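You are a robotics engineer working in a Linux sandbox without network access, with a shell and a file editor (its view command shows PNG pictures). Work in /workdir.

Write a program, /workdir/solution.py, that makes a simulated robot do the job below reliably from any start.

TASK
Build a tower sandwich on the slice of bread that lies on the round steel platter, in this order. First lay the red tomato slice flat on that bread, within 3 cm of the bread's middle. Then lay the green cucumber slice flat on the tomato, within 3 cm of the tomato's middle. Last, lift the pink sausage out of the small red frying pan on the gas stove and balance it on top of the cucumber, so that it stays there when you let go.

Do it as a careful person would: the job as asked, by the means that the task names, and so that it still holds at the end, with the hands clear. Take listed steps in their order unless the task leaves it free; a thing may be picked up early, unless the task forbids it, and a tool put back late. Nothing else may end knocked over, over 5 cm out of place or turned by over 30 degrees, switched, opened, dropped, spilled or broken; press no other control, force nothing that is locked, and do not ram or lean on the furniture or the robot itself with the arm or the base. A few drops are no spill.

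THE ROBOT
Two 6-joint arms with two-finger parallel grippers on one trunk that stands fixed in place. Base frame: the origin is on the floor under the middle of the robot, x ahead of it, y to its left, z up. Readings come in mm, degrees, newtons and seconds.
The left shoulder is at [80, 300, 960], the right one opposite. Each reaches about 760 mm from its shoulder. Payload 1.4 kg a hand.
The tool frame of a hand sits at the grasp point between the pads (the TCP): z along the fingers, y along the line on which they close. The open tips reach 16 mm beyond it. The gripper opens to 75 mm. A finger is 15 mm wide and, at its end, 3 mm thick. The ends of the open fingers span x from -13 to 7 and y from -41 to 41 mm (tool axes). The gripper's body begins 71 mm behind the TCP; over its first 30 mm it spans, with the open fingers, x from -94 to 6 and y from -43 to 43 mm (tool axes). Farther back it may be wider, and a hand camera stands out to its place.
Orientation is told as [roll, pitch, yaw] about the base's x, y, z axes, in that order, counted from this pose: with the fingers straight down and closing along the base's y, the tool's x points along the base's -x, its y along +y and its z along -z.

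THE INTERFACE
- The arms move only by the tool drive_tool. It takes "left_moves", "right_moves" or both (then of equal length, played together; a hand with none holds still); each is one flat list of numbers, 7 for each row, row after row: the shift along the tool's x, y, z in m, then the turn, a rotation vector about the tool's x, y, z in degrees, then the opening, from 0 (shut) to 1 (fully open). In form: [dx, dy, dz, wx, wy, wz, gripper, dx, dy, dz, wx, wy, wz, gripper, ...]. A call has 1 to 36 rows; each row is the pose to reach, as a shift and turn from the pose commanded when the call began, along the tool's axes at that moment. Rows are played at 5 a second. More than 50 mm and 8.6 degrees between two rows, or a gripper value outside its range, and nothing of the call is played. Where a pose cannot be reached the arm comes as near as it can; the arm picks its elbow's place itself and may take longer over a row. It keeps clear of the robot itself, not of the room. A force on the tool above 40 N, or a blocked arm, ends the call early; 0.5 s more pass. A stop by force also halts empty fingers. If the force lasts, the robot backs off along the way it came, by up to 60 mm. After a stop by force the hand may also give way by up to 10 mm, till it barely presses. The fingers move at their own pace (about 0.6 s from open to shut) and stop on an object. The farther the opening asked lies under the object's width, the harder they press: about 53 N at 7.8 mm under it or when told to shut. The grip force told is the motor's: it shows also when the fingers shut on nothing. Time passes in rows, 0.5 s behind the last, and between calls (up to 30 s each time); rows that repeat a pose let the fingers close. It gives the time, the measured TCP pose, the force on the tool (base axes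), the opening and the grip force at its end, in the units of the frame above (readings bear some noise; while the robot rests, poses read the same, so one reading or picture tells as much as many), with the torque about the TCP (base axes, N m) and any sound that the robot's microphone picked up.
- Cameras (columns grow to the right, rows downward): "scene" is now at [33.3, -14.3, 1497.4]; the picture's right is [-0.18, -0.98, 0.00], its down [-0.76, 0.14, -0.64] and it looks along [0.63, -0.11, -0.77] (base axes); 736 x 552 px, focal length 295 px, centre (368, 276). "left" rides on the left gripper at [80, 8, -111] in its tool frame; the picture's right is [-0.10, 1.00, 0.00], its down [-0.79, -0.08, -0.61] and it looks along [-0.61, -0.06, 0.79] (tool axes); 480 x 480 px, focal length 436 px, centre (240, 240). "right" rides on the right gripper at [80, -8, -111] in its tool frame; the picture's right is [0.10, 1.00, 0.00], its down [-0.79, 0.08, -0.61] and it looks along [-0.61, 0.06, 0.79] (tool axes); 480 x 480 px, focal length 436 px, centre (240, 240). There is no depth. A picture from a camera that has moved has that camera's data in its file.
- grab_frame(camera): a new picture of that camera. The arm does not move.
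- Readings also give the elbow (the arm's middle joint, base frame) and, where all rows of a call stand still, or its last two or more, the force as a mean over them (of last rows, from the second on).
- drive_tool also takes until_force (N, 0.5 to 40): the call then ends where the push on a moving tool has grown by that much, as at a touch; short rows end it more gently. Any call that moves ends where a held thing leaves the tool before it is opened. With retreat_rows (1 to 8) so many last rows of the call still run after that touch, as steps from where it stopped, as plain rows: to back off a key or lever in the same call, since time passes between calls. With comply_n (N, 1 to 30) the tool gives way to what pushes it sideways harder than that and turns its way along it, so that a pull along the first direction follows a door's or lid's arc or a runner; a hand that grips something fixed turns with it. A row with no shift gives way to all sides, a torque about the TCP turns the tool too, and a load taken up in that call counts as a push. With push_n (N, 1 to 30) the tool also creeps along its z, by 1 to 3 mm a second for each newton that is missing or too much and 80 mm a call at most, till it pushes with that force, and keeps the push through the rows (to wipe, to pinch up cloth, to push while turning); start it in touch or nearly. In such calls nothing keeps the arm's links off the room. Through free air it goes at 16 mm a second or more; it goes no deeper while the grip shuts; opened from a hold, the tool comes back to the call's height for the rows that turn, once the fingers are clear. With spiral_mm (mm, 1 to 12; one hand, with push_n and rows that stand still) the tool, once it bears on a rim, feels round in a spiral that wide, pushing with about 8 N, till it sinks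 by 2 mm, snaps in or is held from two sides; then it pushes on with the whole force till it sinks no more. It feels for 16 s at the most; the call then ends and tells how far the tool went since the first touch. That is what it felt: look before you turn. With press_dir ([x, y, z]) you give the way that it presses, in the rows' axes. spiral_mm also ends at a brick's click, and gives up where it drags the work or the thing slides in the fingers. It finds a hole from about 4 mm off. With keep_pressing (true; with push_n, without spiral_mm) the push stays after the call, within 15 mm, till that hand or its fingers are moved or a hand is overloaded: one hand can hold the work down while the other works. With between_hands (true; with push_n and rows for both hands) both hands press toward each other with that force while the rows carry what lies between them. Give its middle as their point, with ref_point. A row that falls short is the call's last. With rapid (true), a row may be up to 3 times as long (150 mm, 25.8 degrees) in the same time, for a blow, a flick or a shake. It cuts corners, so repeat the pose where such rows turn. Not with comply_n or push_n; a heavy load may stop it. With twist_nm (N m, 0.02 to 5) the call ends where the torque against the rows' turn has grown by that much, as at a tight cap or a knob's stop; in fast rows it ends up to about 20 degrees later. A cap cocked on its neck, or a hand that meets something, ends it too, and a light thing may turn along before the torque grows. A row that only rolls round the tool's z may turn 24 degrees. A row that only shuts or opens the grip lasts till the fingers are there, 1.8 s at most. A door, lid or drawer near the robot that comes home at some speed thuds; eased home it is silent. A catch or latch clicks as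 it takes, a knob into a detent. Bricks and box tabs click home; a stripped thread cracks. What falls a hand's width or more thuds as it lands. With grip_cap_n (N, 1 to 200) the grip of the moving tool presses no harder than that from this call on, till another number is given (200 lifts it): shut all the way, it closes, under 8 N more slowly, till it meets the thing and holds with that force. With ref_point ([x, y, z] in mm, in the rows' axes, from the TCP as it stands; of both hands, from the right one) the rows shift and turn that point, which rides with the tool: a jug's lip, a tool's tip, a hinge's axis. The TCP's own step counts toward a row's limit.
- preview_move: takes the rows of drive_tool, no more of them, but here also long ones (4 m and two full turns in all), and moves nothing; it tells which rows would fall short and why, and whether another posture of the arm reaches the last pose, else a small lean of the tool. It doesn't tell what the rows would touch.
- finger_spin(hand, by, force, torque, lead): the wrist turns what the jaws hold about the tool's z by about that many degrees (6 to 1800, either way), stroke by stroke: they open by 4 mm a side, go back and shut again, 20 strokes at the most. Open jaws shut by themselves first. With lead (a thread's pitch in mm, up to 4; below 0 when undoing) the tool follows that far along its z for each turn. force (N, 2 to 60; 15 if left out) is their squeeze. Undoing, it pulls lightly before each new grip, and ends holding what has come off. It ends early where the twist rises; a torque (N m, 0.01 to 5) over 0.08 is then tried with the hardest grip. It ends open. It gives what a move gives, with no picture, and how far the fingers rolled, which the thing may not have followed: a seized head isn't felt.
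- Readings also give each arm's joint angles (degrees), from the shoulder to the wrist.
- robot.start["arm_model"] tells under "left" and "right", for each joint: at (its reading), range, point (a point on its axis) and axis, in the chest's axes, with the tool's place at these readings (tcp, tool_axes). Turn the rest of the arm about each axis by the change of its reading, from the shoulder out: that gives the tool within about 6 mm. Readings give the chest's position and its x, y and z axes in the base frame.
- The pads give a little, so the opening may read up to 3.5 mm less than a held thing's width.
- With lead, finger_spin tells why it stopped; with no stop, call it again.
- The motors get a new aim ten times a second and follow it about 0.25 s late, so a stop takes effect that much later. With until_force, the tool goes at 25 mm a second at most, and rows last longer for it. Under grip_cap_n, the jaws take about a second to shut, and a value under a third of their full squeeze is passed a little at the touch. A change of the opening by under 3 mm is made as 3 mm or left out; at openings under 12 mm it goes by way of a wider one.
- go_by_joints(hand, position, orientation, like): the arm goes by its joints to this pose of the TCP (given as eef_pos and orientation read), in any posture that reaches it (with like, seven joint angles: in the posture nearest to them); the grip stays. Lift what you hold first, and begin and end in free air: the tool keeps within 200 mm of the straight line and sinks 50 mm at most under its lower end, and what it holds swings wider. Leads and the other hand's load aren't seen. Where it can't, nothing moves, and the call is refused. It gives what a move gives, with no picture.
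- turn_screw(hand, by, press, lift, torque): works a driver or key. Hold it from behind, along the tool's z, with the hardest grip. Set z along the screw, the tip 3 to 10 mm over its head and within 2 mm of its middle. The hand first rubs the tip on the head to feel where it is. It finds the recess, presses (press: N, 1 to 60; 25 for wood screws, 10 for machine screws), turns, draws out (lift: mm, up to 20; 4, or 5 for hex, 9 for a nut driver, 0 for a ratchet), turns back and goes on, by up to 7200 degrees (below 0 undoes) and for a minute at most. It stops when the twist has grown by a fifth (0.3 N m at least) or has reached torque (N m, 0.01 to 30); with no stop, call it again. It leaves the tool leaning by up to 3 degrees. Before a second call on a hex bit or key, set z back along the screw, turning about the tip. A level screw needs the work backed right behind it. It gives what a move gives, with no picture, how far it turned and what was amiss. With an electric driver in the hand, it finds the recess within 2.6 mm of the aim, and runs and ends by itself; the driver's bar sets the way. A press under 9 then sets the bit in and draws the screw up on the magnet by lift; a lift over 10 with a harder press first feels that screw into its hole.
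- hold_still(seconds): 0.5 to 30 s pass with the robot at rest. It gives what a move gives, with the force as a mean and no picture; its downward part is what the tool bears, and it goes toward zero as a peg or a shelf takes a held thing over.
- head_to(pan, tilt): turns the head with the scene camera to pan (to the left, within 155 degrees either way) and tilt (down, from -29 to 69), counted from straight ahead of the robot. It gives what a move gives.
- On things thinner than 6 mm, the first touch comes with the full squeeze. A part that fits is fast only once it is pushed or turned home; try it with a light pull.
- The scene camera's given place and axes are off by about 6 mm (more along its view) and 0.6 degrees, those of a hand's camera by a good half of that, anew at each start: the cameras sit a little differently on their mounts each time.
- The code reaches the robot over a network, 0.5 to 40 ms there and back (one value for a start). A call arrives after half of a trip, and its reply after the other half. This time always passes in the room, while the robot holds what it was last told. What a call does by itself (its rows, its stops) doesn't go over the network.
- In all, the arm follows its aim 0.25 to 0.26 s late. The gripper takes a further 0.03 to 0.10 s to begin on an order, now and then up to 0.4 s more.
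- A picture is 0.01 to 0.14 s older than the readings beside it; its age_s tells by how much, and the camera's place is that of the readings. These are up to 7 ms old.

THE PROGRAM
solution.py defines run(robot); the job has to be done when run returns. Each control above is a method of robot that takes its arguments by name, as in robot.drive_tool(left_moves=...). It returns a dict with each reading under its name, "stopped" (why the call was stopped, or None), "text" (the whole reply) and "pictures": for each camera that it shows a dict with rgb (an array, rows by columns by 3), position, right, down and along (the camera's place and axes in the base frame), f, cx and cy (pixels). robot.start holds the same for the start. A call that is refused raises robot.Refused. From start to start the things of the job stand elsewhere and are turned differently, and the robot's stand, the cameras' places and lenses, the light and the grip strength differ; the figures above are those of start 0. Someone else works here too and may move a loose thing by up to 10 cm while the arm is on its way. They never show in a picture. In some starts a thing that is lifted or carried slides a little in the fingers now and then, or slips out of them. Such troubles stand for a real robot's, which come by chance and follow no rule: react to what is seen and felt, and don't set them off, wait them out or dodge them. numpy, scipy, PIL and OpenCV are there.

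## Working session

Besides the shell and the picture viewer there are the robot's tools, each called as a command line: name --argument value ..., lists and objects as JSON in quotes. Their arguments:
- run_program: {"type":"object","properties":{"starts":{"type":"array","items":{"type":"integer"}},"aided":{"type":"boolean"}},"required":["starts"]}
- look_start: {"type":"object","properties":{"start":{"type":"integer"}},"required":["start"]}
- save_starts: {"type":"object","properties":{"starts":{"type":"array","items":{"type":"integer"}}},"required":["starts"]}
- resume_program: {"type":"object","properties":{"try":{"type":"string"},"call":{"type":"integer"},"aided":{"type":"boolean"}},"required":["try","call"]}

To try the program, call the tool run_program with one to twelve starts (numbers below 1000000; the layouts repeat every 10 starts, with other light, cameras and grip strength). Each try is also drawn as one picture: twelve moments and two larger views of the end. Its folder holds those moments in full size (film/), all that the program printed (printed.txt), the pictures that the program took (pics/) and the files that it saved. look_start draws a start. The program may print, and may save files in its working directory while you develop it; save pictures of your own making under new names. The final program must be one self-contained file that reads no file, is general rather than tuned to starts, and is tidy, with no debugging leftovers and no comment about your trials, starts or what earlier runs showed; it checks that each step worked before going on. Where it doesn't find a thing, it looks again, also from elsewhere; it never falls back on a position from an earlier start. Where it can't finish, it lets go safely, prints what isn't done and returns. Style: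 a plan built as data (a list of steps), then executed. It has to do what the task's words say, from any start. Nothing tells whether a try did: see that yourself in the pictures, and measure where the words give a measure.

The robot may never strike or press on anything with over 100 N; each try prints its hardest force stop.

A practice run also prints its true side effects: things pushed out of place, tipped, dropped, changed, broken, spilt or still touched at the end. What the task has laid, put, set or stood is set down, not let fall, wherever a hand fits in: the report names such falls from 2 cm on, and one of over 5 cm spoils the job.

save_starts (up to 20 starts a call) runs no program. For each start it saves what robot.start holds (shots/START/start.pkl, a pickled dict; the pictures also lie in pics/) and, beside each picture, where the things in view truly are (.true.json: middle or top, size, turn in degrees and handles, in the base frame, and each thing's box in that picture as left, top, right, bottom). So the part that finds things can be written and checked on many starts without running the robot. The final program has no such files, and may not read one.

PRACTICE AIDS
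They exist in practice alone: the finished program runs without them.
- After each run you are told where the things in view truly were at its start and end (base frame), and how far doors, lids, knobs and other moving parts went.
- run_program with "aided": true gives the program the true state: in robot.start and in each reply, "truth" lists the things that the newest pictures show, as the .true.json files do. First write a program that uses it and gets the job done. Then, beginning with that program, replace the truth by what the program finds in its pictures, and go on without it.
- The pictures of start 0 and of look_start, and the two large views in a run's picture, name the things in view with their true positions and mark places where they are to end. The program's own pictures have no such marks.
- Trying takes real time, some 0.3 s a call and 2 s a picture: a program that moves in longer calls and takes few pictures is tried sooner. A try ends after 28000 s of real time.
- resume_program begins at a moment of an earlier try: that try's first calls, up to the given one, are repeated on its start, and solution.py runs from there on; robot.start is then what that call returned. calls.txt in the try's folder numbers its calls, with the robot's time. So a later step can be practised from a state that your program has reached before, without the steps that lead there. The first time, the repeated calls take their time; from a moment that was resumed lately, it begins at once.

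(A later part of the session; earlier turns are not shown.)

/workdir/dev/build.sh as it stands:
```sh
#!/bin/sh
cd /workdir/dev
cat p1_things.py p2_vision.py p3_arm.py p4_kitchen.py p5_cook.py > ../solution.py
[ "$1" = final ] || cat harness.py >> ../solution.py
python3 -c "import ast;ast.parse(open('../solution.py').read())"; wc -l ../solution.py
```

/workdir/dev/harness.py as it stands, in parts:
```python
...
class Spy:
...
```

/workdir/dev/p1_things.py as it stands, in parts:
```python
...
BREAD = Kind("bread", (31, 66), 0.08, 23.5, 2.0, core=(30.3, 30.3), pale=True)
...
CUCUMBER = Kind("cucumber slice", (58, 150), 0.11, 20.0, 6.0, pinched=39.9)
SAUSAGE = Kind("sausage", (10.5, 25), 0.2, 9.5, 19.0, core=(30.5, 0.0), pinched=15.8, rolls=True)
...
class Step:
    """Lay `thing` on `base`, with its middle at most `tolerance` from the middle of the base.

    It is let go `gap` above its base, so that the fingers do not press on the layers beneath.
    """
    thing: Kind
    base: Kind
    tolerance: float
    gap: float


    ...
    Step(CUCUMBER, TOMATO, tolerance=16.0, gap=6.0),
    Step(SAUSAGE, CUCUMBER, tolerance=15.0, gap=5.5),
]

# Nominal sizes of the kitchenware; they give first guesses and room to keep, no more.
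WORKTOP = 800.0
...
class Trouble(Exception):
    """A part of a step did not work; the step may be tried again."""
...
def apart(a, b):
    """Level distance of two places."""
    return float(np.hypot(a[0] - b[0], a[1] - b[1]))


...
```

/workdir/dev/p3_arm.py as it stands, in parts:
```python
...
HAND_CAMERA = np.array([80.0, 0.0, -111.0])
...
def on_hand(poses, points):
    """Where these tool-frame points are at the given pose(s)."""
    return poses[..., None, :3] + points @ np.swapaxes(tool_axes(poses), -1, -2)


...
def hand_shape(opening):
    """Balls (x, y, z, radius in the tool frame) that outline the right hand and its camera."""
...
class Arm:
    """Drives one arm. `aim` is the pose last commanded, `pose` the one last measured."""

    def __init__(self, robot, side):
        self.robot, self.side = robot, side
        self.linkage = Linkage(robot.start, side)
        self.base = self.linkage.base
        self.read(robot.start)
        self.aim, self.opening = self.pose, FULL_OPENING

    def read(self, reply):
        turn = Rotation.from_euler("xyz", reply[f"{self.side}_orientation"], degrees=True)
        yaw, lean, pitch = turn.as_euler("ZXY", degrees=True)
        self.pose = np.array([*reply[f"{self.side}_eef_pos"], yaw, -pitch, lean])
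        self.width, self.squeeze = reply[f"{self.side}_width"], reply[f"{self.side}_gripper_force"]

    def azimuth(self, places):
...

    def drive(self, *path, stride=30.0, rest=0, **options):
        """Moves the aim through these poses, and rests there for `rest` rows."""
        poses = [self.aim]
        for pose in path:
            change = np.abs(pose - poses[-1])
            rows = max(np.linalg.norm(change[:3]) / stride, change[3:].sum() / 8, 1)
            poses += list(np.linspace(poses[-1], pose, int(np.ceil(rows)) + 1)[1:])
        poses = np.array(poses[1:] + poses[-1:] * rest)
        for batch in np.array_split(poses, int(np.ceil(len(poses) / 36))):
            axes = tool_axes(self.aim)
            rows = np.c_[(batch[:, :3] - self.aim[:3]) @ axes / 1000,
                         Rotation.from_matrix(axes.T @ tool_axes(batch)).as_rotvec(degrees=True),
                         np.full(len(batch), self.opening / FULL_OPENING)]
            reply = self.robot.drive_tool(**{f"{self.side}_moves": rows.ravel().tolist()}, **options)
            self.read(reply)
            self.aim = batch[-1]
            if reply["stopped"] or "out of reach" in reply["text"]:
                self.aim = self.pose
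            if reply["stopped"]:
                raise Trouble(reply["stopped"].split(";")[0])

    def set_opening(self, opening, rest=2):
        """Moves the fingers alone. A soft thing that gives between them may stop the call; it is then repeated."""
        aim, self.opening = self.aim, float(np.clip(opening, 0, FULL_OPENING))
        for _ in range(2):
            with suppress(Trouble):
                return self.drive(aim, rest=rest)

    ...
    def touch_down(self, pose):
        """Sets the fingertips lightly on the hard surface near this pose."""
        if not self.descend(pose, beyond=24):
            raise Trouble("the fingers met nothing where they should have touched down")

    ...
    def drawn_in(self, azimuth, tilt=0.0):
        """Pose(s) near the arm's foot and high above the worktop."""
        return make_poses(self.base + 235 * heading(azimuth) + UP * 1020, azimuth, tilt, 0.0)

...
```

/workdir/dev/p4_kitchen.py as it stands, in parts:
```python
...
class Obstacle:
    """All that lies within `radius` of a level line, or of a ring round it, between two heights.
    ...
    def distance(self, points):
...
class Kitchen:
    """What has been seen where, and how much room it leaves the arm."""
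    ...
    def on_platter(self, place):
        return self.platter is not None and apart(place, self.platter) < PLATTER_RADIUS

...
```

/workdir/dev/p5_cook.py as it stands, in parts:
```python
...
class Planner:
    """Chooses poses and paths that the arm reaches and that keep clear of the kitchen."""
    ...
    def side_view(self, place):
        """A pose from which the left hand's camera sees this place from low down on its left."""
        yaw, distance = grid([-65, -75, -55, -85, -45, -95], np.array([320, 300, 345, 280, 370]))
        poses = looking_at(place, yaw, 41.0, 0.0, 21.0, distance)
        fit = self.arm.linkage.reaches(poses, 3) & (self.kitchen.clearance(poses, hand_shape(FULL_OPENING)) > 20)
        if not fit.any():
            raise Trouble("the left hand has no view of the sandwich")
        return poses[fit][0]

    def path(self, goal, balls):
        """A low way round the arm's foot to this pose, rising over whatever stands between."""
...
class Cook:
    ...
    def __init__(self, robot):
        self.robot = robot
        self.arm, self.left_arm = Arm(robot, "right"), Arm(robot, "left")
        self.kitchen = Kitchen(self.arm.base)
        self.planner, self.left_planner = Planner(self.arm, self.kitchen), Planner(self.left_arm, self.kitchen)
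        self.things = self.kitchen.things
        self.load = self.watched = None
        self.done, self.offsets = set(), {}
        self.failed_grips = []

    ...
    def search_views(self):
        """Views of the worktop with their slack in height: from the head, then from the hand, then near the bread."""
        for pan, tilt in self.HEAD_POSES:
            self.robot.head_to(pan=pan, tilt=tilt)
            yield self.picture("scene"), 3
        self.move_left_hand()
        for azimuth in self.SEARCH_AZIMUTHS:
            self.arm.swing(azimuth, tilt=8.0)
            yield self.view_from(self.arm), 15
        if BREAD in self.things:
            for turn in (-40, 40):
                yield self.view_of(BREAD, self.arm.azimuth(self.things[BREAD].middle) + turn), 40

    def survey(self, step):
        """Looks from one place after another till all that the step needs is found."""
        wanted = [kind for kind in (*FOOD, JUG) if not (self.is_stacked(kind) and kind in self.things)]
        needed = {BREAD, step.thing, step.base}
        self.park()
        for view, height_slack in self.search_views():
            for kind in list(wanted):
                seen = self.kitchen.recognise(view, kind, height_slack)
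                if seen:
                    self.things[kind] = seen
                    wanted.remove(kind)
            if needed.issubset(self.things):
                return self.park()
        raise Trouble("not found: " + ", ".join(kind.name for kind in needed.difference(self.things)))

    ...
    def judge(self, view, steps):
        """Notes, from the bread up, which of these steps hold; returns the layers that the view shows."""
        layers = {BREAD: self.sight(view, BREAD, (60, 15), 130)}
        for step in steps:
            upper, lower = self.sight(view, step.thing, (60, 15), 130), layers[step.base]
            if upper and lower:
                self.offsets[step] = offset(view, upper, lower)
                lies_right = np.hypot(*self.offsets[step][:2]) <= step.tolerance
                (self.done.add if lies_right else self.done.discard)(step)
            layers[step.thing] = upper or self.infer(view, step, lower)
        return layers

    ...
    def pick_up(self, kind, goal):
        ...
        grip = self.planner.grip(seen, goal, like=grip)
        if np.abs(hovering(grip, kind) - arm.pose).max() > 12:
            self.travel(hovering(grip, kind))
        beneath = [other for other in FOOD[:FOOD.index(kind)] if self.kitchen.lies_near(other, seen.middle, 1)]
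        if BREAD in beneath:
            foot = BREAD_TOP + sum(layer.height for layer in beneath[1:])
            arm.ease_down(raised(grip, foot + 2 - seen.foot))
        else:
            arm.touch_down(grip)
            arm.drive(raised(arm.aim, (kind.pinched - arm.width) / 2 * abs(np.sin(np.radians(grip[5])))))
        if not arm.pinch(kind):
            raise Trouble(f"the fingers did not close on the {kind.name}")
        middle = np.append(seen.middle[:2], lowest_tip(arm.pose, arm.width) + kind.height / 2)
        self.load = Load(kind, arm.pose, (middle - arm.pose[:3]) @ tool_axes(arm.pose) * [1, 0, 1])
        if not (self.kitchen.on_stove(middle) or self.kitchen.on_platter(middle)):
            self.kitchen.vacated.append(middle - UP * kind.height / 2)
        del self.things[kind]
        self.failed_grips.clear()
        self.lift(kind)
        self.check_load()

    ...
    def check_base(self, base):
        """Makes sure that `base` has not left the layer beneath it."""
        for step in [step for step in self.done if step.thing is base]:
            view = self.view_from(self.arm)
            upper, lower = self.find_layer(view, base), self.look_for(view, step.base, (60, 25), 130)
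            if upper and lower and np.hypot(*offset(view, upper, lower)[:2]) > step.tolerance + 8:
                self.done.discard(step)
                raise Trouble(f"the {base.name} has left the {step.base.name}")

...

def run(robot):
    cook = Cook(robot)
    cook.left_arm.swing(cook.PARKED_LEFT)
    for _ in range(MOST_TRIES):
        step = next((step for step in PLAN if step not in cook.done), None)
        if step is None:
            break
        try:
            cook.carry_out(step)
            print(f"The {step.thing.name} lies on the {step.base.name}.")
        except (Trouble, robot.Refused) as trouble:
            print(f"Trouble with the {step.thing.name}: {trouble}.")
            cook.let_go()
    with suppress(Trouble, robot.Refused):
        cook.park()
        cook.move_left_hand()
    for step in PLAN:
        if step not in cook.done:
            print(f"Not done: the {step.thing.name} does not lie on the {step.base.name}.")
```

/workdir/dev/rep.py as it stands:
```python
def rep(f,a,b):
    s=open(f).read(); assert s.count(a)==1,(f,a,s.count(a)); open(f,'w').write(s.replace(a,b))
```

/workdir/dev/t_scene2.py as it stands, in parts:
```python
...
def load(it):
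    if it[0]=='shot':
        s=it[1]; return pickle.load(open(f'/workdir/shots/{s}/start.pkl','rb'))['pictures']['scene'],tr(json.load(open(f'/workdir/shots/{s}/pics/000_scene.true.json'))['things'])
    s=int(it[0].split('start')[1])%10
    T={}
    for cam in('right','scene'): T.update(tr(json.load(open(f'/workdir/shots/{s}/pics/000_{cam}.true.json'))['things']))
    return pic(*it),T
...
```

View /workdir/runs/039_start411/film.png

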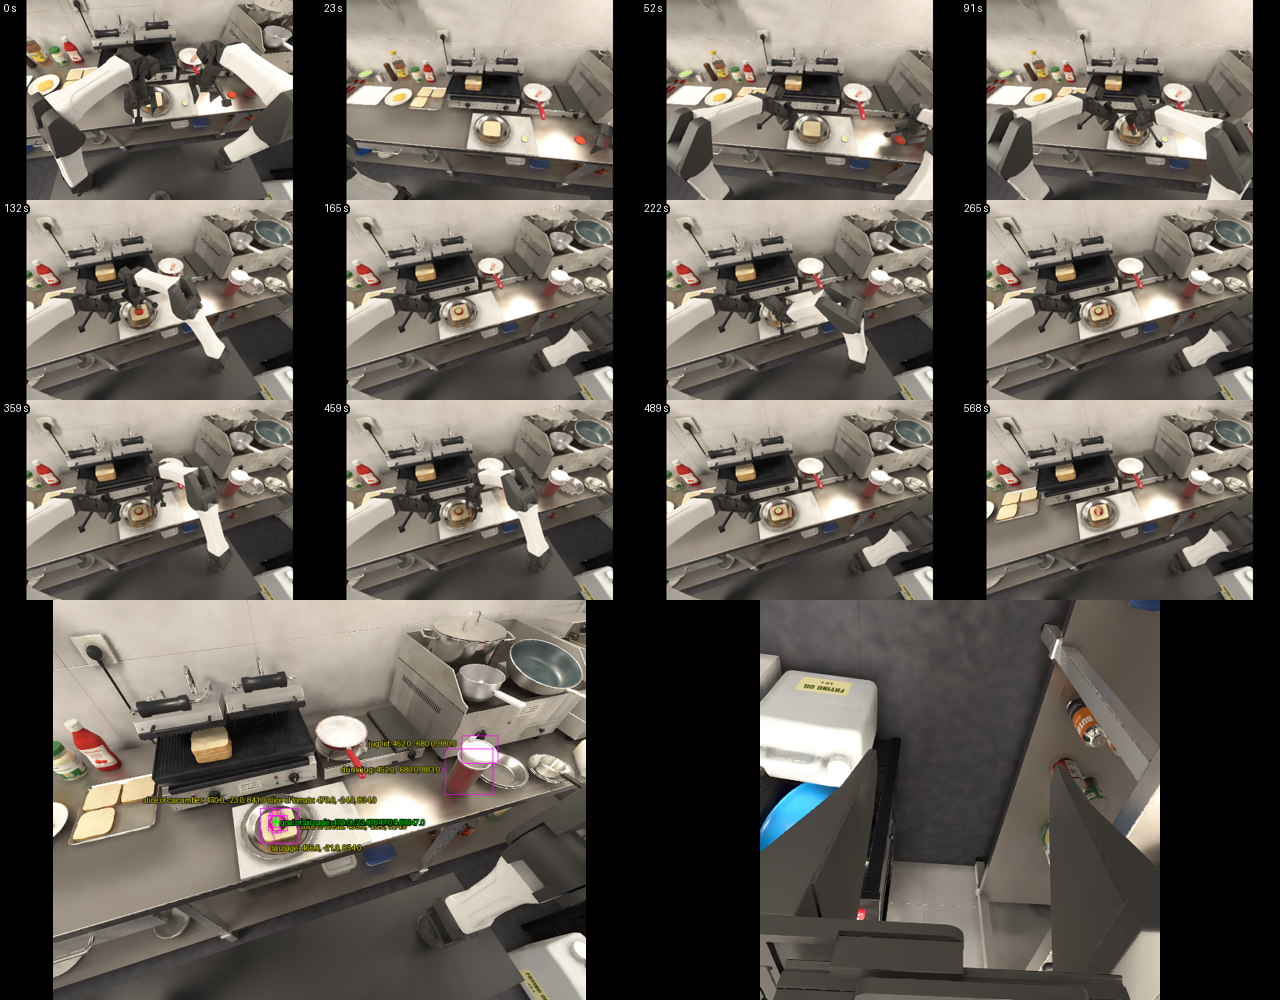

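```bash
cd /workdir/dev; cat > near.py <<'E'
import sys,glob,pickle,numpy as np
sys.path.insert(0,'/workdir/dev')
src=''.join(open(f'/workdir/dev/{p}').read() for p in('p1_things.py','p2_vision.py','p3_arm.py','p4_kitchen.py','p5_cook.py'))
import types; S=types.ModuleType('S'); sys.modules['S']=S; exec(src,S.__dict__)
from scipy.spatial.transform import Rotation
np.set_printoptions(suppress=True,precision=0,linewidth=200)
def pose(r,s):
    y,l,p=Rotation.from_euler('xyz',r[s+'_orientation'],degrees=True).as_euler('ZXY',degrees=True); return np.array([*r[s+'_eef_pos'],y,-p,l])
for d in sorted(sum([glob.glob(f'/workdir/runs/{p}*/log.pkl') for p in sys.argv[1:]],[])):
    L=pickle.load(open(d,'rb')); best=(1e9,)
    for r in L[1:]:
        if 'right_eef_pos' not in r: continue
        a,b=pose(r,'right'),pose(r,'left')
        if np.linalg.norm(a[:3]-b[:3])>400: continue
        tip,wrist=S.on_hand(b,np.array([[0,0,0],[0,0,-260]]))
        balls=S.hand_shape(r['right_width']); P=S.on_hand(a,balls[:,:3])
        c=(S.Obstacle(tip,wrist,np.inf,60,bottom=tip[2]-35).distance(P)-balls[:,3]).min()
        lb=S.hand_shape(75); Q=S.on_hand(b,lb[:,:3]*[1,-1,1])
        t=(np.linalg.norm(P[:,None]-Q,axis=-1)-balls[:,3,None]-lb[:,3]).min()
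        if t<best[0]: best=(round(t),round(c),r['n'],a,b,r['right_joint angles'])
    print(d.split('/')[-2],*best)
E
python near.py 039 034; python - <<'E'
import pickle
L=pickle.load(open('/workdir/runs/039_start411/log.pkl','rb')); print(L[0]['arm_model']['right']['range'])
E
cat mk5.sh; ls ../runs | grep -E "03[5-8]"
```

```text
034_start400 63 29 99 [464. -31. 890.  33.  15.   0.] [401. 111. 950. -65.  41.   0.] [33.6, 47.5, 0.0, 57.4, 60.4, 89.7, 0.2]
034_start401 57 22 51 [441. -48. 906.  33.  11.  -0.] [400. 100. 953. -65.  41.  -0.] [33.4, 44.3, 0.0, 59.2, 66.0, 90.1, 0.1]
034_start404 48 10 52 [466.  32. 856.  38.  23.   1.] [415. 159. 951. -64.  41.  -0.] [39.1, 49.8, 0.0, 62.1, 45.3, 89.8, 1.6]
034_start405 44 13 99 [467. -10. 905.  35.  18.  -1.] [403. 115. 953. -65.  41.   0.] [36.0, 48.3, 0.0, 53.0, 61.2, 91.7, 0.6]
034_start407 40 9 102 [415.  32. 903.  37.  16.  -1.] [362. 161. 952. -64.  41.   0.] [43.5, 46.1, 0.0, 56.8, 61.2, 92.6, 5.6]
034_start409 47 13 59 [363. -22. 880.  41.  -0.   0.] [307. 111. 946. -64.  40.  -0.] [42.4, 44.8, 0.0, 65.3, 70.3, 89.9, 0.9]
034_start414 55 22 46 [453.  23. 886.  40.  17.   0.] [397. 166. 949. -65.  41.   0.] [39.3, 51.9, 0.0, 50.7, 60.2, 89.8, -0.2]
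034_start415 49 17 48 [460. -12. 895.  36.  12.  -1.] [398. 118. 949. -64.  41.   0.] [36.3, 54.0, 0.0, 44.4, 69.3, 91.5, 0.5]
039_start407 44 11 103 [411.  23. 892.  43.  11.  -1.] [361. 161. 951. -64.  41.   0.] [42.8, 49.5, 0.0, 53.1, 66.1, 90.7, 0.1]
039_start410 67 33 91 [466. -33. 894.  33.  12.   0.] [401. 112. 951. -65.  41.   0.] [33.3, 52.2, 0.0, 47.8, 68.3, 89.9, 0.1]
039_start411 31 2 193 [447. -30. 922.  -9.  58.   9.] [414.  98. 950. -65.  41.  -0.] [45.3, 17.8, 0.0, 113.3, 1.5, 129.8, 40.5]
039_start412 47 18 48 [362. -27. 898.  42.   0.  -0.] [306. 114. 948. -65.  41.  -0.] [42.3, 42.6, 0.0, 64.7, 72.6, 90.5, 0.3]
039_start413 42 12 101 [361. -29. 891.  43.  -1.   0.] [307. 106. 949. -65.  41.  -0.] [41.9, 43.9, 0.0, 64.3, 73.0, 89.6, -0.6]
039_start416 40 10 102 [411.  26. 888.  42.  11.   1.] [358. 158. 950. -65.  41.   0.] [42.6, 50.7, 0.0, 51.7, 66.7, 89.2, 0.3]
039_start417 36 2 46 [411.  25. 897.  40.  12.  -1.] [370. 157. 950. -65.  41.   0.] [43.2, 49.1, 0.0, 52.7, 66.3, 91.7, 2.4]
039_start418 30 -1 49 [312.  40. 887.  45.  -0.  -0.] [255. 156. 948. -65.  41.  -0.] [52.7, 48.3, 0.0, 57.4, 74.8, 90.0, 7.6]
039_start419 45 15 105 [357. -27. 893.  43.  -1.   0.] [301. 112. 947. -65.  41.  -0.] [42.7, 42.9, 0.0, 65.4, 72.5, 89.9, -0.5]
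039_start424 49 28 149 [429.  22. 926.   9.  57.   9.] [398. 159. 953. -65.  41.   0.] [47.9, 17.7, 0.0, 113.4, -4.2, 117.5, 29.3]
039_start425 42 8 140 [463. -10. 896.  35.  15.  -1.] [421. 124. 951. -64.  41.   0.] [36.1, 51.6, 0.0, 48.6, 65.2, 91.4, 1.0]
039_start428 28 5 104 [310.  35. 900.  53.  -0.  -1.] [245. 164. 949. -65.  41.  -0.] [53.5, 46.0, 0.0, 58.5, 75.5, 90.9, 0.1]
[[-148.0, 173.0], [-88.0, 118.0], [0.0, 0.0], [2.0, 175.0], [-88.0, 88.0], [2.0, 178.0], [-118.0, 118.0]]
#!/bin/bash
# mk5.sh GAP ALONG SIDE ELEV DIST
cd /workdir/dev; (cat p1_things.py p2_vision.py p3_arm.py; echo "GAP,ALONG,SIDE,ELEV,DIST=$1,$2,$3,$4,$5"; cat e5.py) > ../solution.py
035_start407
036_start407
037_start407
038_start407
```

```bash
cd /workdir/dev; cat > t_side.py <<'E'
import sys,glob,pickle,numpy as np,types
src=''.join(open(f'/workdir/dev/{p}').read() for p in('p1_things.py','p2_vision.py','p3_arm.py','p4_kitchen.py','p5_cook.py'))
S=types.ModuleType('S'); sys.modules['S']=S; exec(src,S.__dict__)
np.set_printoptions(suppress=True,precision=0,linewidth=200)
L=pickle.load(open('/workdir/runs/039_start411/log.pkl','rb'))
R=types.SimpleNamespace(start=L[0])
arm=S.Arm(R,'left'); right=S.Arm(R,'right')
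for off in((0,0),(-100,0),(0,50),(-50,50),(-150,50)):
  for e in((0,0),(-25,25),(25,-25),(-25,-25),(25,25)):
    k=S.Kitchen(right.base); o=np.array([off[0]+e[0],off[1]+e[1],0.]); k.platter=np.array([468,-25,837.])+o; k.pan=k.stove=np.array([728,-328,930.])+o
    P=S.Planner(arm,k); place=k.platter*[1,1,0]+[0,0,830]
    try:
        p=P.side_view(place); cam=S.on_hand(p,S.HAND_CAMERA[None])[0]
        arm.pose=arm.aim=arm.drawn_in(68); path=P.path(p,S.hand_shape(75)); arm.pose=p; back=P.path(arm.drawn_in(68),S.hand_shape(75))
        print(off,e,p,'dist %.0f level %.0f'%(np.linalg.norm(cam-place),S.apart(p,place)),len(path),len(back))
    except S.Trouble as t: print(off,e,t)
E
python - <<'E'
from rep import rep
rep('p5_cook.py','np.array([320, 300, 345, 280, 370])','np.array([355, 335, 380, 315])')
E
python t_side.py
```

```text
(0, 0) (0, 0) [392. 138. 965. -65.  41.   0.] dist 355 level 180 33 33
(0, 0) (-25, 25) [367. 163. 965. -65.  41.   0.] dist 355 level 180 33 33
(0, 0) (25, -25) [417. 113. 965. -65.  41.   0.] dist 355 level 180 33 33
(0, 0) (-25, -25) [367. 113. 965. -65.  41.   0.] dist 355 level 180 33 33
(0, 0) (25, 25) [417. 163. 965. -65.  41.   0.] dist 355 level 180 33 33
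(-100, 0) (0, 0) [292. 138. 965. -65.  41.   0.] dist 355 level 180 33 33
(-100, 0) (-25, 25) [267. 163. 965. -65.  41.   0.] dist 355 level 180 33 33
(-100, 0) (25, -25) [317. 113. 965. -65.  41.   0.] dist 355 level 180 33 33
(-100, 0) (-25, -25) [267. 113. 965. -65.  41.   0.] dist 355 level 180 33 33
(-100, 0) (25, 25) [317. 163. 965. -65.  41.   0.] dist 355 level 180 33 33
(0, 50) (0, 0) [392. 188. 965. -65.  41.   0.] dist 355 level 180 33 33
(0, 50) (-25, 25) [367. 213. 965. -65.  41.   0.] dist 355 level 180 33 33
(0, 50) (25, -25) [417. 163. 965. -65.  41.   0.] dist 355 level 180 33 33
(0, 50) (-25, -25) [367. 163. 965. -65.  41.   0.] dist 355 level 180 33 33
(0, 50) (25, 25) [417. 213. 965. -65.  41.   0.] dist 355 level 180 33 33
(-50, 50) (0, 0) [342. 188. 965. -65.  41.   0.] dist 355 level 180 33 33
(-50, 50) (-25, 25) [317. 213. 965. -65.  41.   0.] dist 355 level 180 33 33
(-50, 50) (25, -25) [367. 163. 965. -65.  41.   0.] dist 355 level 180 33 33
(-50, 50) (-25, -25) [317. 163. 965. -65.  41.   0.] dist 355 level 180 33 33
(-50, 50) (25, 25) [367. 213. 965. -65.  41.   0.] dist 355 level 180 33 33
(-150, 50) (0, 0) [242. 188. 965. -65.  41.   0.] dist 355 level 180 33 33
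(-150, 50) (-25, 25) [246. 224. 965. -75.  41.   0.] dist 355 level 180 34 34
(-150, 50) (25, -25) [267. 163. 965. -65.  41.   0.] dist 355 level 180 33 33
(-150, 50) (-25, -25) [246. 174. 965. -75.  41.   0.] dist 355 level 180 34 34
(-150, 50) (25, 25) [267. 213. 965. -65.  41.   0.] dist 355 level 180 33 33
```

```bash
cd /workdir/dev; sed -n 310,384p ../runs/039_start411/debug.txt | cut -c1-170; grep -n -E "^(19[0-9]|20[0-5])" ../runs/039_start411/calls.txt | cut -c1-120; python - <<'E'
import json,glob
for f in glob.glob('/workdir/shots/300/pics/*scene.true.json')+glob.glob('/workdir/shots/300/*scene.true.json'):
    d=json.load(open(f)); 
    for t in (d if isinstance(d,list) else d.get('things',[])):
        if 'platter' in t['name'] or 'sausage' in t['name']: print(t)
E
```

```text
  #193 t249 at [446.8 -29.8 921.7  -8.5  58.2   8.5] lag [ 2.4  0.4 -4.8] w 75.0 F [2.3, 2.5, -0.7] 0.0
VIEW [414.9 -64.  904.1  31.7  25.    0. ]
PATH 17 zmax 922.0
  #194 t253 at [413.7 -64.4 903.1  31.2  25.6  -0.6] lag [-1.2 -0.4 -1. ] w 75.0 F [-4.3, -2.8, -1.0] 0.1
#195 pic right
sight bread [473.3 -31.  823.5] y176 m0.94 err[ 4.3 -4.  -0.5]
sight tomato slice [478.5 -26.5 824.2] y-11 m0.86 err[  8.5  -1.5 -10.8]
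OFFSET tom 1 true 2 dz 11 m 0.9 0.9
sight cucumber slice [477.7 -25.8 833.6] y-4 m1.00 err[ 7.7 -1.8 -8.4]
OFFSET cuc 3 true 1 dz 7 m 1.0 0.9
sight sausage [ 448.2 -100.3  842.1] y-4 m1.00 err[-14.8  -9.3  14.1]
OFFSET sau 83 true 67 dz -14 m 1.0 1.0
INSPECT sausage False {'tom': [470.0, -25.0, 835.0], 'bre': [469.0, -27.0, 824.0], 'cuc': [470.0, -24.0, 842.0], 'sau': [463.0, -91.0, 828.0]}
  #196 t255 at [413.8 -64.4 903.1  31.2  25.6  -0.5] lag [-1.1 -0.4 -1. ] w 75.0 F [-3.4, -2.2, -0.6] 0.0
  #197 t256 at [413.9 -64.4 903.1  31.2  25.6  -0.5] lag [-1.  -0.4 -1. ] w 75.0 F [-3.3, -1.2, -0.8] 0.0
PATH 15 zmax 1020.0
  #198 t259 at [ 262.9 -181.7 1014.2   29.8   -0.3   -0.4] lag [-0.6  0.7 -5.8] w 75.0 F [1.3, 1.4, -0.9] 0.1
  #199 t264 at [  65.4 -531.6 1018.4  -88.4    0.5    0.1] lag [-2.8  3.2 -1.6] w 75.0 F [0.0, 3.1, -2.8] 0.1
#201 pic scene
recognise sausage [ 449.4 -100.2  839.5] y0 m0.92 err[-13.6  -9.2  11.5]
recognise jug [ 443.7 -678.8  849.4] y-8 m0.94 err
  #202 t266 at [  65.3 -531.6 1017.9  -88.5    0.2    0.1] lag [-2.9  3.2 -2.1] w 47.0 F [0.3, 3.1, -1.8] 0.0
VIEW [ 424.2 -113.2  911.8   27.1   10.     0. ]
PATH 32 zmax 1018.0
  #203 t275 at [ 423.9 -114.8  911.6   26.8   10.5   -0.2] lag [-0.3 -1.6 -0.2] w 47.0 F [-1.5, -0.4, 0.1] 0.0
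#204 pic right
sight sausage [462.  -96.6 828.4] y175 m1.00 err[-1.  -5.6  0.4]
GRIP [ 465.6 -100.6  841.3   -4.9    0.    16. ]
PATH 13 zmax 912.0
  #205 t280 at [ 465.  -115.4  890.8   -4.5    1.1   15.6] lag [ 0.5 -1.3  2.5] w 47.0 F [-0.6, -0.7, 0.7] 0.1
#206 pic right
sight sausage [466.  -92.7 824.6] y175 m1.00 err[ 3.  -1.7 -3.4]
GRIP [469.6 -96.7 837.5  -4.9   0.   16. ]
  #207 t284 at [ 470.7 -104.9  856.3   -5.1    0.    16. ] lag [ 2.  -4.9  5.3] w 47.0 F [-5.7, -2.0, 0.4] 0.1
  #208 t284 at [ 471.5 -101.2  855.3   -4.9    0.3   16.1] lag [ 3.6 -3.8  7.3] w 47.0 F [-4.9, -3.4, 5.8] 0.1
  #209 t285 at [ 471.5 -101.   855.3   -5.     0.4   16.2] lag [ 4.9 -4.1 10.3] w 46.9 F [4.7, 1.5, 4.9] 0.1
  #210 t286 at [ 471.4 -100.6  855.1   -5.1    0.7   16.4] lag [ 6.1 -4.2 13.1] w 46.9 F [5.7, 0.5, 5.2] 0.1
  #211 t287 at [471.1 -99.9 854.4  -5.3   0.7  16.6] lag [ 7.  -3.7 15.4] w 46.9 F [6.8, 0.6, 7.5] 0.1
  #212 t287 at [ 471.3 -100.1  855.1   -5.3    0.7   16.7] lag [ 7.5 -0.7  5.5] w 46.9 F [7.5, 2.4, 4.5] 0.1
DOWN [ 471.3 -100.1  855.1   -5.3    0.7   16.7] off [ 1.7 -3.4 17.6] press 1.0 tip 832.4 {'sau': [463.0, -91.0, 828.0]}
  #213 t288 at [471.3 -99.9 854.8  -5.3   0.7  16.7] lag [ 7.4 -1.8  9.5] w 46.9 F [6.6, 1.0, 6.0] 0.1
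  #214 t289 at [ 466.4 -101.1  847.4   -5.5   -0.2   16.5] lag [ 2.5 -3.   2.1] w 25.9 F [1.3, 0.3, 1.6] 0.1
  #215 t290 at [465.7 -99.8 847.5  -5.5  -0.2  16.5] lag [ 1.8 -1.7  2.2] w 21.9 F [-2.4, -1.4, 0.9] 0.1
  #216 t292 at [465.6 -99.6 847.4  -5.5  -0.2  16.5] lag [ 1.7 -1.5  2.1] w 18.9 F [-1.9, -1.5, 1.0] 0.1
  #217 t293 at [465.6 -99.6 847.4  -5.5  -0.2  16.5] lag [ 1.7 -1.5  2.1] w 15.8 F [-3.1, -1.6, -0.2] 0.3
  #218 t294 at [465.6 -99.5 847.4  -5.5  -0.2  16.5] lag [ 1.7 -1.4  2.1] w 15.8 F [-3.4, -1.2, 1.0] 0.0
  #219 t295 at [465.6 -99.5 847.4  -5.5  -0.3  16.5] lag [ 1.7 -1.4  2.1] w 15.8 F [-2.1, -1.1, 0.8] 0.0
  #220 t296 at [465.6 -99.5 847.4  -5.5  -0.3  16.5] lag [ 1.7 -1.4  2.1] w 15.8 F [-2.0, -1.6, 0.4] 0.2
  #221 t298 at [465.6 -99.5 847.3  -5.5  -0.3  16.5] lag [ 1.7 -1.4  2. ] w 12.5 F [-0.9, -0.9, 0.9] 0.4
  #222 t299 at [465.6 -99.5 847.3  -5.5  -0.3  16.5] lag [ 1.7 -1.4  2. ] w 12.5 F [-2.0, -0.6, 1.5] 0.9
PINCH sau True 12.5 0.9 moved [ 0. -1.  0.]
  #223 t301 at [ 460.8 -113.5  886.4   -6.2   -2.1   15.6] lag [ -2.2   0.2 -11.9] w 12.3 F [0.9, 0.9, -1.5] 0.0
  #224 t302 at [ 460.8 -113.5  886.5   -6.1   -2.    15.6] lag [ -2.2   0.2 -11.8] w 12.3 F [-0.2, -0.1, -2.2] 0.0
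  #225 t303 at [ 460.9 -113.5  886.6   -6.1   -2.    15.6] lag [ -2.1   0.2 -11.7] w 12.3 F [0.3, 0.2, -2.0] 0.0
  #226 t304 at [ 461.  -113.5  886.7   -6.2   -2.    15.6] lag [ -2.    0.2 -11.6] w 12.3 F [1.2, 1.0, -1.3] 0.1
  #227 t305 at [ 461.3 -114.2  886.8   -5.8   -1.9   15.7] lag [ -1.7  -0.5 -11.5] w 8.6 F [1.2, 1.3, -1.7] 0.0
  #228 t306 at [ 461.4 -114.2  886.9   -5.8   -1.9   15.7] lag [ -1.6  -0.5 -11.4] w 8.6 F [0.6, 0.6, -1.5] 0.1
  #229 t308 at [ 461.4 -114.2  887.    -5.8   -1.9   15.7] lag [ -1.6  -0.5 -11.3] w 8.6 F [2.1, 0.9, -1.4] 0.1
  #230 t309 at [ 461.5 -114.2  887.1   -5.8   -1.8   15.7] lag [ -1.5  -0.5 -11.2] w 8.6 F [1.2, 1.4, -0.8] 0.0
  #231 t310 at [ 461.5 -114.3  887.2   -5.8   -1.8   15.7] lag [ -1.5  -0.6 -11.1] w 8.6 F [1.1, 0.9, -1.2] 0.0
  #232 t311 at [ 461.  -114.   887.6   -5.8   -1.9   15.7] lag [ -2.   -0.3 -10.7] w 7.0 F [-0.8, 0.7, -2.8] 0.1
  #233 t312 at [ 462.1 -114.5  888.5   -5.7   -1.6   15.8] lag [-0.9 -0.8 -9.8] w 25.0 F [3.9, 1.6, -1.1] 0.1
PATH 16 zmax 1020.0
  #234 t316 at [ 274.8 -199.7 1016.9   23.9    0.6   -0.1] lag [ 1.4  1.8 -3.1] w 25.0 F [2.4, 0.5, 1.6] 0.0
  #235 t320 at [  64.5 -531.3 1016.   -88.4    0.1    0.1] lag [-3.7  3.5 -4. ] w 25.0 F [0.4, 2.7, -2.4] 0.0
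#237 pic scene
recognise sausage [ 437.4 -103.9  839.5] y166 m0.61 err[-20.6 -11.9  11.5]
recognise jug [ 442.9 -677.9  849.4] y-8 m0.92 err
  #238 t323 at [  65.4 -531.4 1016.3  -88.4    0.1    0.1] lag [-2.8  3.4 -3.7] w 47.0 F [-0.4, 2.0, -1.6] 0.0
VIEW [ 412.3 -117.   911.8   27.4   10.     0. ]
PATH 31 zmax 1016.0
  #239 t331 at [ 408.9 -117.8  912.    27.4    9.9   -0.1] lag [-3.4 -0.8  0.2] w 47.0 F [-4.1, -2.8, -0.3] 0.2
#240 pic right
sight sausage [458.5 -96.7 825.5] y171 m1.00 err[ 0.5 -4.7 -2.5]
GRIP [ 461.9 -101.   838.4   -9.1    0.    16. ]
190:190 240.7 s drive_tool
191:191 245.6 s drive_tool
192:192 247.7 s drive_tool
193:193 248.7 s drive_tool
194:194 253.3 s drive_tool
195:195 253.3 s grab_frame
196:196 254.6 s drive_tool
197:197 255.8 s drive_tool
198:198 259.4 s drive_tool
199:199 263.7 s drive_tool
200:200 264.7 s head_to
201:201 264.8 s grab_frame
202:202 266.4 s drive_tool
203:203 274.8 s drive_tool
204:204 274.9 s grab_frame
205:205 280.4 s drive_tool
{'name': 'sausage', 'centre': [738.0, -348.0, 903.0], 'corners': [[758.0, -378.0, 906.0], [768.0, -365.0, 902.0], [718.0, -320.0, 901.0], [706.0, -332.0, 906.0]], 'top_z': 914.0, 'box': [468, 199, 484, 215]}
{'name': 'steel platter', 'centre': [468.0, -25.0, 825.0], 'size': [241.0, 222.0, 23.0], 'yaw': 180.0, 'tilt': 0, 'foot_top_z': [814.0, 837.0], 'box': [339, 259, 417, 335]}
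```

```bash
cd /workdir/dev; python - <<'E'
from rep import rep
rep('p5_cook.py','''            arm.touch_down(grip)
            arm.drive(raised''','''            arm.touch_down(grip)
            if self.kitchen.on_platter(grip):
                # The platter's side slopes, so fingers that are nearly shut get further down.
                arm.set_opening(kind.width + 8)
                arm.touch_down(grip)
            arm.drive(raised''')
rep('p3_arm.py','''    """Drives one arm. `aim` is the pose last commanded, `pose` the one last measured."""

    def __init__(self, robot, side):
        self.robot, self.side = robot, side
''','''    """Drives one arm. `aim` is the pose last commanded, `pose` the one last measured.

    `make_way` is called when the robot tells that the other arm is in the way.
    """

    def __init__(self, robot, side, make_way=lambda: None):
        self.robot, self.side, self.make_way = robot, side, make_way
''')
rep('p3_arm.py','def drive(self, *path, stride=30.0, rest=0, **options):','def drive(self, *path, stride=30.0, rest=0):')
rep('p3_arm.py','rows.ravel().tolist()}, **options)','rows.ravel().tolist()})')
rep('p3_arm.py','''                raise Trouble(reply["stopped"].split(";")[0])
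''','''                raise Trouble(reply["stopped"].split(";")[0])
            if "other arm" in reply["text"]:
                self.make_way()
''')
rep('p5_cook.py','Arm(robot, "right"), Arm(robot, "left")','Arm(robot, "right", make_way=self.move_left_hand), Arm(robot, "left")')
rep('p1_things.py','''    It is let go `gap` above its base, so that the fingers do not press on the layers beneath.
''','''    It is let go `gap` above its base, so that the fingers do not press on the layers beneath.
    Once it lies right, later steps may nudge it up to `NUDGED_TOLERANCE` from that middle.
''')
rep('p1_things.py','''    Step(SAUSAGE, CUCUMBER, tolerance=15.0, gap=5.5),
]
''','''    Step(SAUSAGE, CUCUMBER, tolerance=15.0, gap=5.5),
]
NUDGED_TOLERANCE = 24.0
''')
rep('p5_cook.py','''                lies_right = np.hypot(*self.offsets[step][:2]) <= step.tolerance
''','''                tolerance = NUDGED_TOLERANCE if step in self.done else step.tolerance
                lies_right = np.hypot(*self.offsets[step][:2]) <= tolerance
''')
rep('p5_cook.py','> step.tolerance + 8:','> NUDGED_TOLERANCE:')
rep('harness.py','''def run(robot):
    spy = Spy(robot)
''','''def run(robot):
    spy = Spy(robot)
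    if 'arm_model' not in robot.start:
        spy.start = {**pickle.load(open('/workdir/runs/039_start411/log.pkl', 'rb'))[0], **robot.start}
''')
E
./build.sh
```

```text
1347 ../solution.py
```

resume_program --try "039_start411" --call 199 --aided true

```text
start 411: the program ran to its end; ended at 699 s after 246 calls; force stops 0; side effects: pan was pushed out of place; picture: runs/040_start411/film.png
truly, at the start (base frame, mm): slice of tomato middle [452.0, -552.0, 804.0], turned 112.0 degrees; slice of bread middle [468.0, -27.0, 824.0]; slice of cucumber middle [420.0, -220.0, 817.0], turned 180.0 degrees; sausage middle [738.0, -348.0, 903.0]; steel platter middle [468.0, -25.0, 825.0], turned 180.0 degrees; chopping board middle [463.0, -88.0, 807.0], turned 180.0 degrees; right press dial middle [611.0, -115.0, 864.0], turned to 0.0 degrees (shut 0.0, open 240.0); drip tray middle [629.0, 46.0, 915.0], turned 180.0 degrees; left press dial middle [611.0, 150.0, 864.0], turned to 0.0 degrees (shut 0.0, open 240.0); red frying pan middle [651.0, -320.0, 920.0], turned 174.0 degrees
truly, at the end (base frame, mm): slice of tomato middle [470.0, -25.0, 835.0], turned -133.0 degrees; slice of bread middle [469.0, -27.0, 824.0]; slice of cucumber middle [470.0, -24.0, 842.0], turned 152.0 degrees; sausage middle [463.0, -91.0, 828.0]; jug lid middle [452.0, -680.0, 980.0], turned 180.0 degrees; drink jug middle [452.0, -680.0, 883.0], turned 180.0 degrees
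truly, parts that move: right press dial turns from 0 (shut) to 240 (open) degrees: 0 at the start, 0 to 0 on the way, 0 at the end; left press dial turns from 0 (shut) to 240 (open) degrees: 0 at the start, 0 to 0 on the way, 0 at the end; stove knob turns from 0 (shut) to 150 (open) degrees: 0 at the start, 0 to 0 on the way, 0 at the end; left press lid turns from 0 (shut) to 42 (open) degrees: 17.5 at the start, 17.5 to 17.5 on the way, 17.5 at the end; cartridge cover turns from 0 (shut) to 92 (open) degrees: -0 at the start, -0 to -0 on the way, -0 at the end; right press lid turns from 0 (shut) to 42 (open) degrees: 20.5 at the start, 20.5 to 20.5 on the way, 20.5 at the end; cartridge lever slides from 0 (shut) to 30 (open) mm: 30 at the start, 30 to 30 on the way, 30 at the end
The tomato slice lies on the bread.
The cucumber slice lies on the tomato slice.
Trouble with the sausage: not found: sausage.
Trouble with the sausage: not found: sausage.
Trouble with the sausage: not found: sausage.
Trouble with the sausage: not found: sausage.
Trouble with the sausage: not found: sausage.
Trouble with the sausage: not found: sausage.
Trouble with the sausage: not found: sausage.
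Trouble with the sausage: not found: sausage.
Trouble with the sausage: not found: sausage.
Trouble with the sausage: not found: sausage.
Not done: the sausage does not lie on the cucumber slice.
```

```bash
cd /workdir/dev; python - <<'E'
import pickle,numpy as np
L=pickle.load(open('../runs/040_start411/log.pkl','rb')); last=None
for r in L:
    for t in r.get('truth') or []:
        if 'frying pan' in t['name']:
            c=(t['centre'],t.get('yaw'))
            if c!=last: print(r.get('n'),r.get('call'),r.get('t'),c); last=c
E
grep -n -E "VIEW|PATH|  #|!!" ../runs/040_start411/debug.txt | head -70 | cut -c1-140
```

```text
11 drive_tool 285.4 ([651.0, -320.0, 920.0], 174.0)
24 drive_tool 321.9 ([660.0, -292.0, 920.0], 142.0)
15:PATH 4 zmax 1021.0
16:  #9 t283 at [ 254.1 -436.5 1019.6  -34.4    8.1    0.4] lag [ 1.5 -1.8 -0.4] w 75.0 F [2.1, -3.3, 3.9] 0.0
20:  #11 t285 at [ 296.4 -301.  1019.1    0.2    8.     0.4] lag [ 1.3 -1.1 -0.9] w 75.0 F [2.7, -1.1, 1.1] 0.0
24:  #13 t288 at [ 252.4 -166.3 1021.1   35.1    8.4    0.3] lag [-0.2 -1.2  1.1] w 75.0 F [3.2, 2.7, 3.8] 0.0
28:VIEW [445.  -27.2 901.1  -6.9  10.    0. ]
29:PATH 17 zmax 1021.0
30:  #15 t292 at [443.2 -26.5 908.   -6.   10.4   0.9] lag [-1.8  0.7  6.9] w 75.0 F [-5.7, -4.2, -0.7] 0.1
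34:VIEW [464.9 -57.7 901.1  73.1  10.    0. ]
35:PATH 17 zmax 908.0
36:  #17 t297 at [462.8 -57.6 902.6  73.2   9.9  -0.2] lag [-2.1  0.1  1.5] w 75.0 F [-3.6, -3.4, -1.1] 0.0
40:PATH 17 zmax 1020.0
41:  #19 t301 at [ 264.3 -181.3 1020.    30.9    0.3    0.4] lag [0.7 1.1 0. ] w 75.0 F [2.6, 2.3, 1.0] 0.0
42:  #20 t305 at [  67.9 -535.2 1018.3  -87.9   -0.2    0.1] lag [-0.4 -0.4 -1.7] w 75.0 F [0.7, -2.0, 0.4] 0.1
43:PATH 32 zmax 1021.0
44:  #22 t313 at [  67.9 -535.3 1018.4  -87.9   -0.2    0.1] lag [-0.4 -0.5 -1.6] w 75.0 F [-0.2, 2.3, -1.7] 0.1
45:VIEW [449.4 -46.  901.1  33.1  10.    0. ]
46:PATH 35 zmax 1018.0
47:  #24 t322 at [447.9 -47.3 907.1  33.3  10.6   0.2] lag [-1.5 -1.3  6. ] w 75.0 F [-4.9, -3.4, -0.8] 0.1
53:PATH 16 zmax 1020.0
54:  #26 t326 at [ 264.8 -181.2 1020.2   30.6    0.4    0. ] lag [1.2 1.2 0.2] w 75.0 F [2.1, 2.3, 2.2] 0.0
55:  #27 t330 at [  67.3 -534.9 1018.8  -87.9   -0.2    0.1] lag [-1.  -0.1 -1.2] w 75.0 F [0.6, 1.5, -0.7] 0.0
60:  #30 t333 at [  67.4 -535.  1018.9  -87.9   -0.2    0.1] lag [-0.9 -0.2 -1.1] w 75.0 F [0.0, 1.9, -1.4] 0.0
61:VIEW [447.6 -44.8 898.1  33.5  10.    0. ]
62:PATH 35 zmax 1019.0
63:  #32 t342 at [446.2 -45.  903.8  33.8  10.6   0.5] lag [-1.4 -0.2  5.7] w 75.0 F [-5.6, -3.8, -2.1] 0.1
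71:PATH 16 zmax 1020.0
72:  #34 t345 at [ 265.3 -182.1 1019.8   30.4    0.4    0. ] lag [ 1.7  0.3 -0.2] w 75.0 F [1.6, 1.2, 0.6] 0.0
73:  #35 t350 at [  66.9 -534.6 1019.   -88.2   -0.2    0.2] lag [-1.4  0.2 -1. ] w 75.0 F [-0.3, 4.0, -3.0] 0.1
81:PATH 32 zmax 1020.0
82:  #43 t364 at [ 253.  -436.1 1019.4  -34.6    8.2    0.5] lag [ 0.4 -1.4 -0.6] w 75.0 F [1.8, -1.2, 1.7] 0.1
85:  #45 t367 at [ 296.8 -300.5 1020.1    0.5    8.3    0.4] lag [ 1.7 -0.6  0.1] w 75.0 F [3.4, 0.5, 1.1] 0.1
88:  #47 t370 at [ 253.  -166.3 1020.8   35.1    8.4    0.3] lag [ 0.4 -1.2  0.8] w 75.0 F [0.9, -0.7, 0.7] 0.0
91:VIEW [442.7 -25.3 897.9  -6.5  10.    0. ]
92:PATH 17 zmax 1021.0
93:  #49 t374 at [440.4 -24.2 903.7  -5.7  10.3   0.8] lag [-2.3  1.1  5.8] w 75.0 F [-6.3, -4.4, -1.4] 0.0
96:VIEW [462.8 -55.7 897.9  73.5  10.    0. ]
97:PATH 17 zmax 904.0
98:  #51 t379 at [462.5 -54.1 901.1  73.4  10.4  -0.6] lag [-0.3  1.6  3.2] w 75.0 F [2.5, 2.5, 0.7] 0.1
101:  #53 t380 at [462.4 -54.2 901.   73.4  10.4  -0.6] lag [-0.4  1.5  3.1] w 75.0 F [1.4, 0.8, 1.0] 0.1
102:  #54 t381 at [462.4 -54.2 901.   73.4  10.4  -0.6] lag [-0.4  1.5  3.1] w 75.0 F [2.3, 0.7, 1.0] 0.0
103:PATH 17 zmax 1020.0
104:  #55 t385 at [ 264.1 -181.3 1019.9   30.7    0.2    0.3] lag [ 0.5  1.1 -0.1] w 75.0 F [-0.3, 0.2, 0.0] 0.1
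105:  #56 t389 at [  68.6 -534.  1018.   -87.8   -0.3    0. ] lag [ 0.3  0.8 -2. ] w 75.0 F [-0.3, 3.7, -1.8] 0.0
113:PATH 4 zmax 1020.0
114:  #64 t399 at [ 253.2 -437.  1019.5  -34.7    7.9    0.4] lag [ 0.6 -2.3 -0.5] w 75.0 F [2.3, -1.5, 1.2] 0.0
117:  #66 t401 at [ 295.5 -301.3 1020.2    0.3    8.2    0.5] lag [ 0.4 -1.4  0.2] w 75.0 F [1.4, -0.3, 0.3] 0.2
120:  #68 t404 at [ 252.3 -166.2 1021.    35.     8.4    0.3] lag [-0.3 -1.1  1. ] w 75.0 F [0.0, -0.5, 0.2] 0.1
123:VIEW [442.7 -25.3 897.9  -6.5  10.    0. ]
124:PATH 17 zmax 1021.0
125:  #70 t408 at [440.4 -24.3 904.1  -6.   10.4   0.8] lag [-2.3  1.   6.2] w 75.0 F [-2.6, -2.3, -0.2] 0.1
128:VIEW [462.8 -55.7 897.9  73.5  10.    0. ]
129:PATH 17 zmax 904.0
130:  #72 t413 at [461.8 -54.8 900.2  73.4  10.2  -0.4] lag [-1.   0.9  2.3] w 75.0 F [0.2, -0.1, -0.4] 0.0
133:  #74 t414 at [461.8 -54.8 900.2  73.4  10.2  -0.4] lag [-1.   0.9  2.3] w 75.0 F [-0.4, 0.8, 0.3] 0.1
134:  #75 t415 at [461.8 -54.8 900.2  73.4  10.2  -0.4] lag [-1.   0.9  2.3] w 75.0 F [-1.1, 0.3, -0.4] 0.2
135:PATH 17 zmax 1020.0
136:  #76 t419 at [ 264.  -180.8 1019.8   30.8    0.6    0.3] lag [ 0.4  1.6 -0.2] w 75.0 F [2.6, 1.9, 1.1] 0.0
137:  #77 t424 at [  68.  -533.6 1017.2  -87.9   -0.6    0.2] lag [-0.3  1.2 -2.8] w 75.0 F [-0.6, 2.1, -2.5] 0.1
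145:PATH 4 zmax 1020.0
146:  #85 t433 at [ 253.9 -437.4 1019.   -34.8    7.9    0.6] lag [ 1.3 -2.7 -1. ] w 75.0 F [1.2, -0.9, 0.1] 0.0
149:  #87 t436 at [ 295.4 -301.  1019.4    0.2    8.2    0.4] lag [ 0.3 -1.1 -0.6] w 75.0 F [2.2, -1.2, 0.8] 0.0
152:  #89 t438 at [ 251.4 -166.6 1020.5   35.1    8.3    0.3] lag [-1.2 -1.5  0.5] w 75.0 F [0.9, 0.0, 0.6] 0.1
155:VIEW [442.7 -25.3 897.9  -6.5  10.    0. ]
156:PATH 17 zmax 1020.0
157:  #91 t443 at [440.4 -24.1 904.1  -5.9  10.4   1. ] lag [-2.3  1.2  6.2] w 75.0 F [-4.3, -3.0, -0.4] 0.1
160:VIEW [462.8 -55.7 897.9  73.5  10.    0. ]
161:PATH 17 zmax 904.0
162:  #93 t447 at [462.6 -54.  900.8  73.4  10.5  -0.4] lag [-0.2  1.7  2.9] w 75.0 F [0.0, 0.9, 0.2] 0.1
165:  #95 t448 at [462.6 -54.1 900.8  73.4  10.5  -0.4] lag [-0.2  1.6  2.9] w 75.0 F [0.2, 0.1, 1.5] 0.0
166:  #96 t450 at [462.6 -54.1 900.7  73.4  10.5  -0.4] lag [-0.2  1.6  2.8] w 75.0 F [-0.4, 0.7, -1.0] 0.0
```

```bash
cd /workdir/dev; python - <<'E'
from rep import rep
rep('p5_cook.py','''        if BREAD in self.things:
            for turn in (-40, 40):''','''        if BREAD in self.things and self.kitchen.pan is not None:
            for turn in (-40, 40):''')
rep('p5_cook.py','''        needed = {BREAD, step.thing, step.base}
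''','''        needed = {BREAD, step.thing, step.base}
        if self.kitchen.pan is None:
            # The arm has to keep clear of the pan's handle, and the pan is known by the sausage in it.
            needed.add(SAUSAGE)
''')
rep('harness.py',''', 'rb'))[0], **robot.start}
''',''', 'rb'))[0], **robot.start}
        init = Kitchen.__init__
        def seeded(s, base):
            init(s, base); s.pan = s.stove = np.array([728., -328, 930]); s.handle_yaw = 174.; s.vacated.append(np.array([420., -220, 814]))
        Kitchen.__init__ = seeded
''')
E
./build.sh
```

```text
1354 ../solution.py
```

resume_program --try "039_start411" --call 199 --aided true

```text
start 411: the program ran to its end; ended at 546 s after 194 calls; force stops 0; side effects: none; picture: runs/041_start411/film.png
truly, at the start (base frame, mm): slice of tomato middle [452.0, -552.0, 804.0], turned 112.0 degrees; slice of bread middle [468.0, -27.0, 824.0]; slice of cucumber middle [420.0, -220.0, 817.0], turned 180.0 degrees; sausage middle [738.0, -348.0, 903.0]; steel platter middle [468.0, -25.0, 825.0], turned 180.0 degrees; chopping board middle [463.0, -88.0, 807.0], turned 180.0 degrees; right press dial middle [611.0, -115.0, 864.0], turned to 0.0 degrees (shut 0.0, open 240.0); drip tray middle [629.0, 46.0, 915.0], turned 180.0 degrees; left press dial middle [611.0, 150.0, 864.0], turned to 0.0 degrees (shut 0.0, open 240.0); red frying pan middle [651.0, -320.0, 920.0], turned 174.0 degrees
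truly, at the end (base frame, mm): slice of tomato middle [470.0, -25.0, 835.0], turned -133.0 degrees; slice of bread middle [469.0, -27.0, 824.0]; slice of cucumber middle [470.0, -24.0, 842.0], turned 152.0 degrees; sausage middle [463.0, -91.0, 828.0]; drink jug middle [452.0, -680.0, 883.0], turned 180.0 degrees
truly, parts that move: right press dial turns from 0 (shut) to 240 (open) degrees: 0 at the start, 0 to 0 on the way, 0 at the end; left press dial turns from 0 (shut) to 240 (open) degrees: 0 at the start, 0 to 0 on the way, 0 at the end; left press lid turns from 0 (shut) to 42 (open) degrees: 17.5 at the start, 17.5 to 17.5 on the way, 17.5 at the end; cartridge lever slides from 0 (shut) to 30 (open) mm: 30 at the start, 30 to 30 on the way, 30 at the end; stove knob turns from 0 (shut) to 150 (open) degrees: 0 at the start, 0 to 0 on the way, 0 at the end
Trouble with the tomato slice: not found: sausage, tomato slice.
Trouble with the tomato slice: not found: sausage.
Trouble with the tomato slice: not found: sausage.
Trouble with the tomato slice: not found: sausage.
Trouble with the tomato slice: not found: sausage.
Trouble with the tomato slice: not found: sausage.
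Trouble with the tomato slice: not found: sausage.
Trouble with the tomato slice: not found: sausage.
Trouble with the tomato slice: not found: sausage.
Trouble with the tomato slice: not found: sausage.
Trouble with the tomato slice: not found: sausage.
Trouble with the tomato slice: not found: sausage.
Not done: the tomato slice does not lie on the bread.
Not done: the cucumber slice does not lie on the tomato slice.
Not done: the sausage does not lie on the cucumber slice.
```

```bash
cd /workdir/dev; python - <<'E'
from rep import rep
rep('harness.py',"""    if 'arm_model' not in robot.start:
        spy.start = {**pickle.load(open('/workdir/runs/039_start411/log.pkl', 'rb'))[0], **robot.start}
""","""    if robot.start['t'] > 1:
""")
E
./build.sh
```

```text
1353 ../solution.py
```

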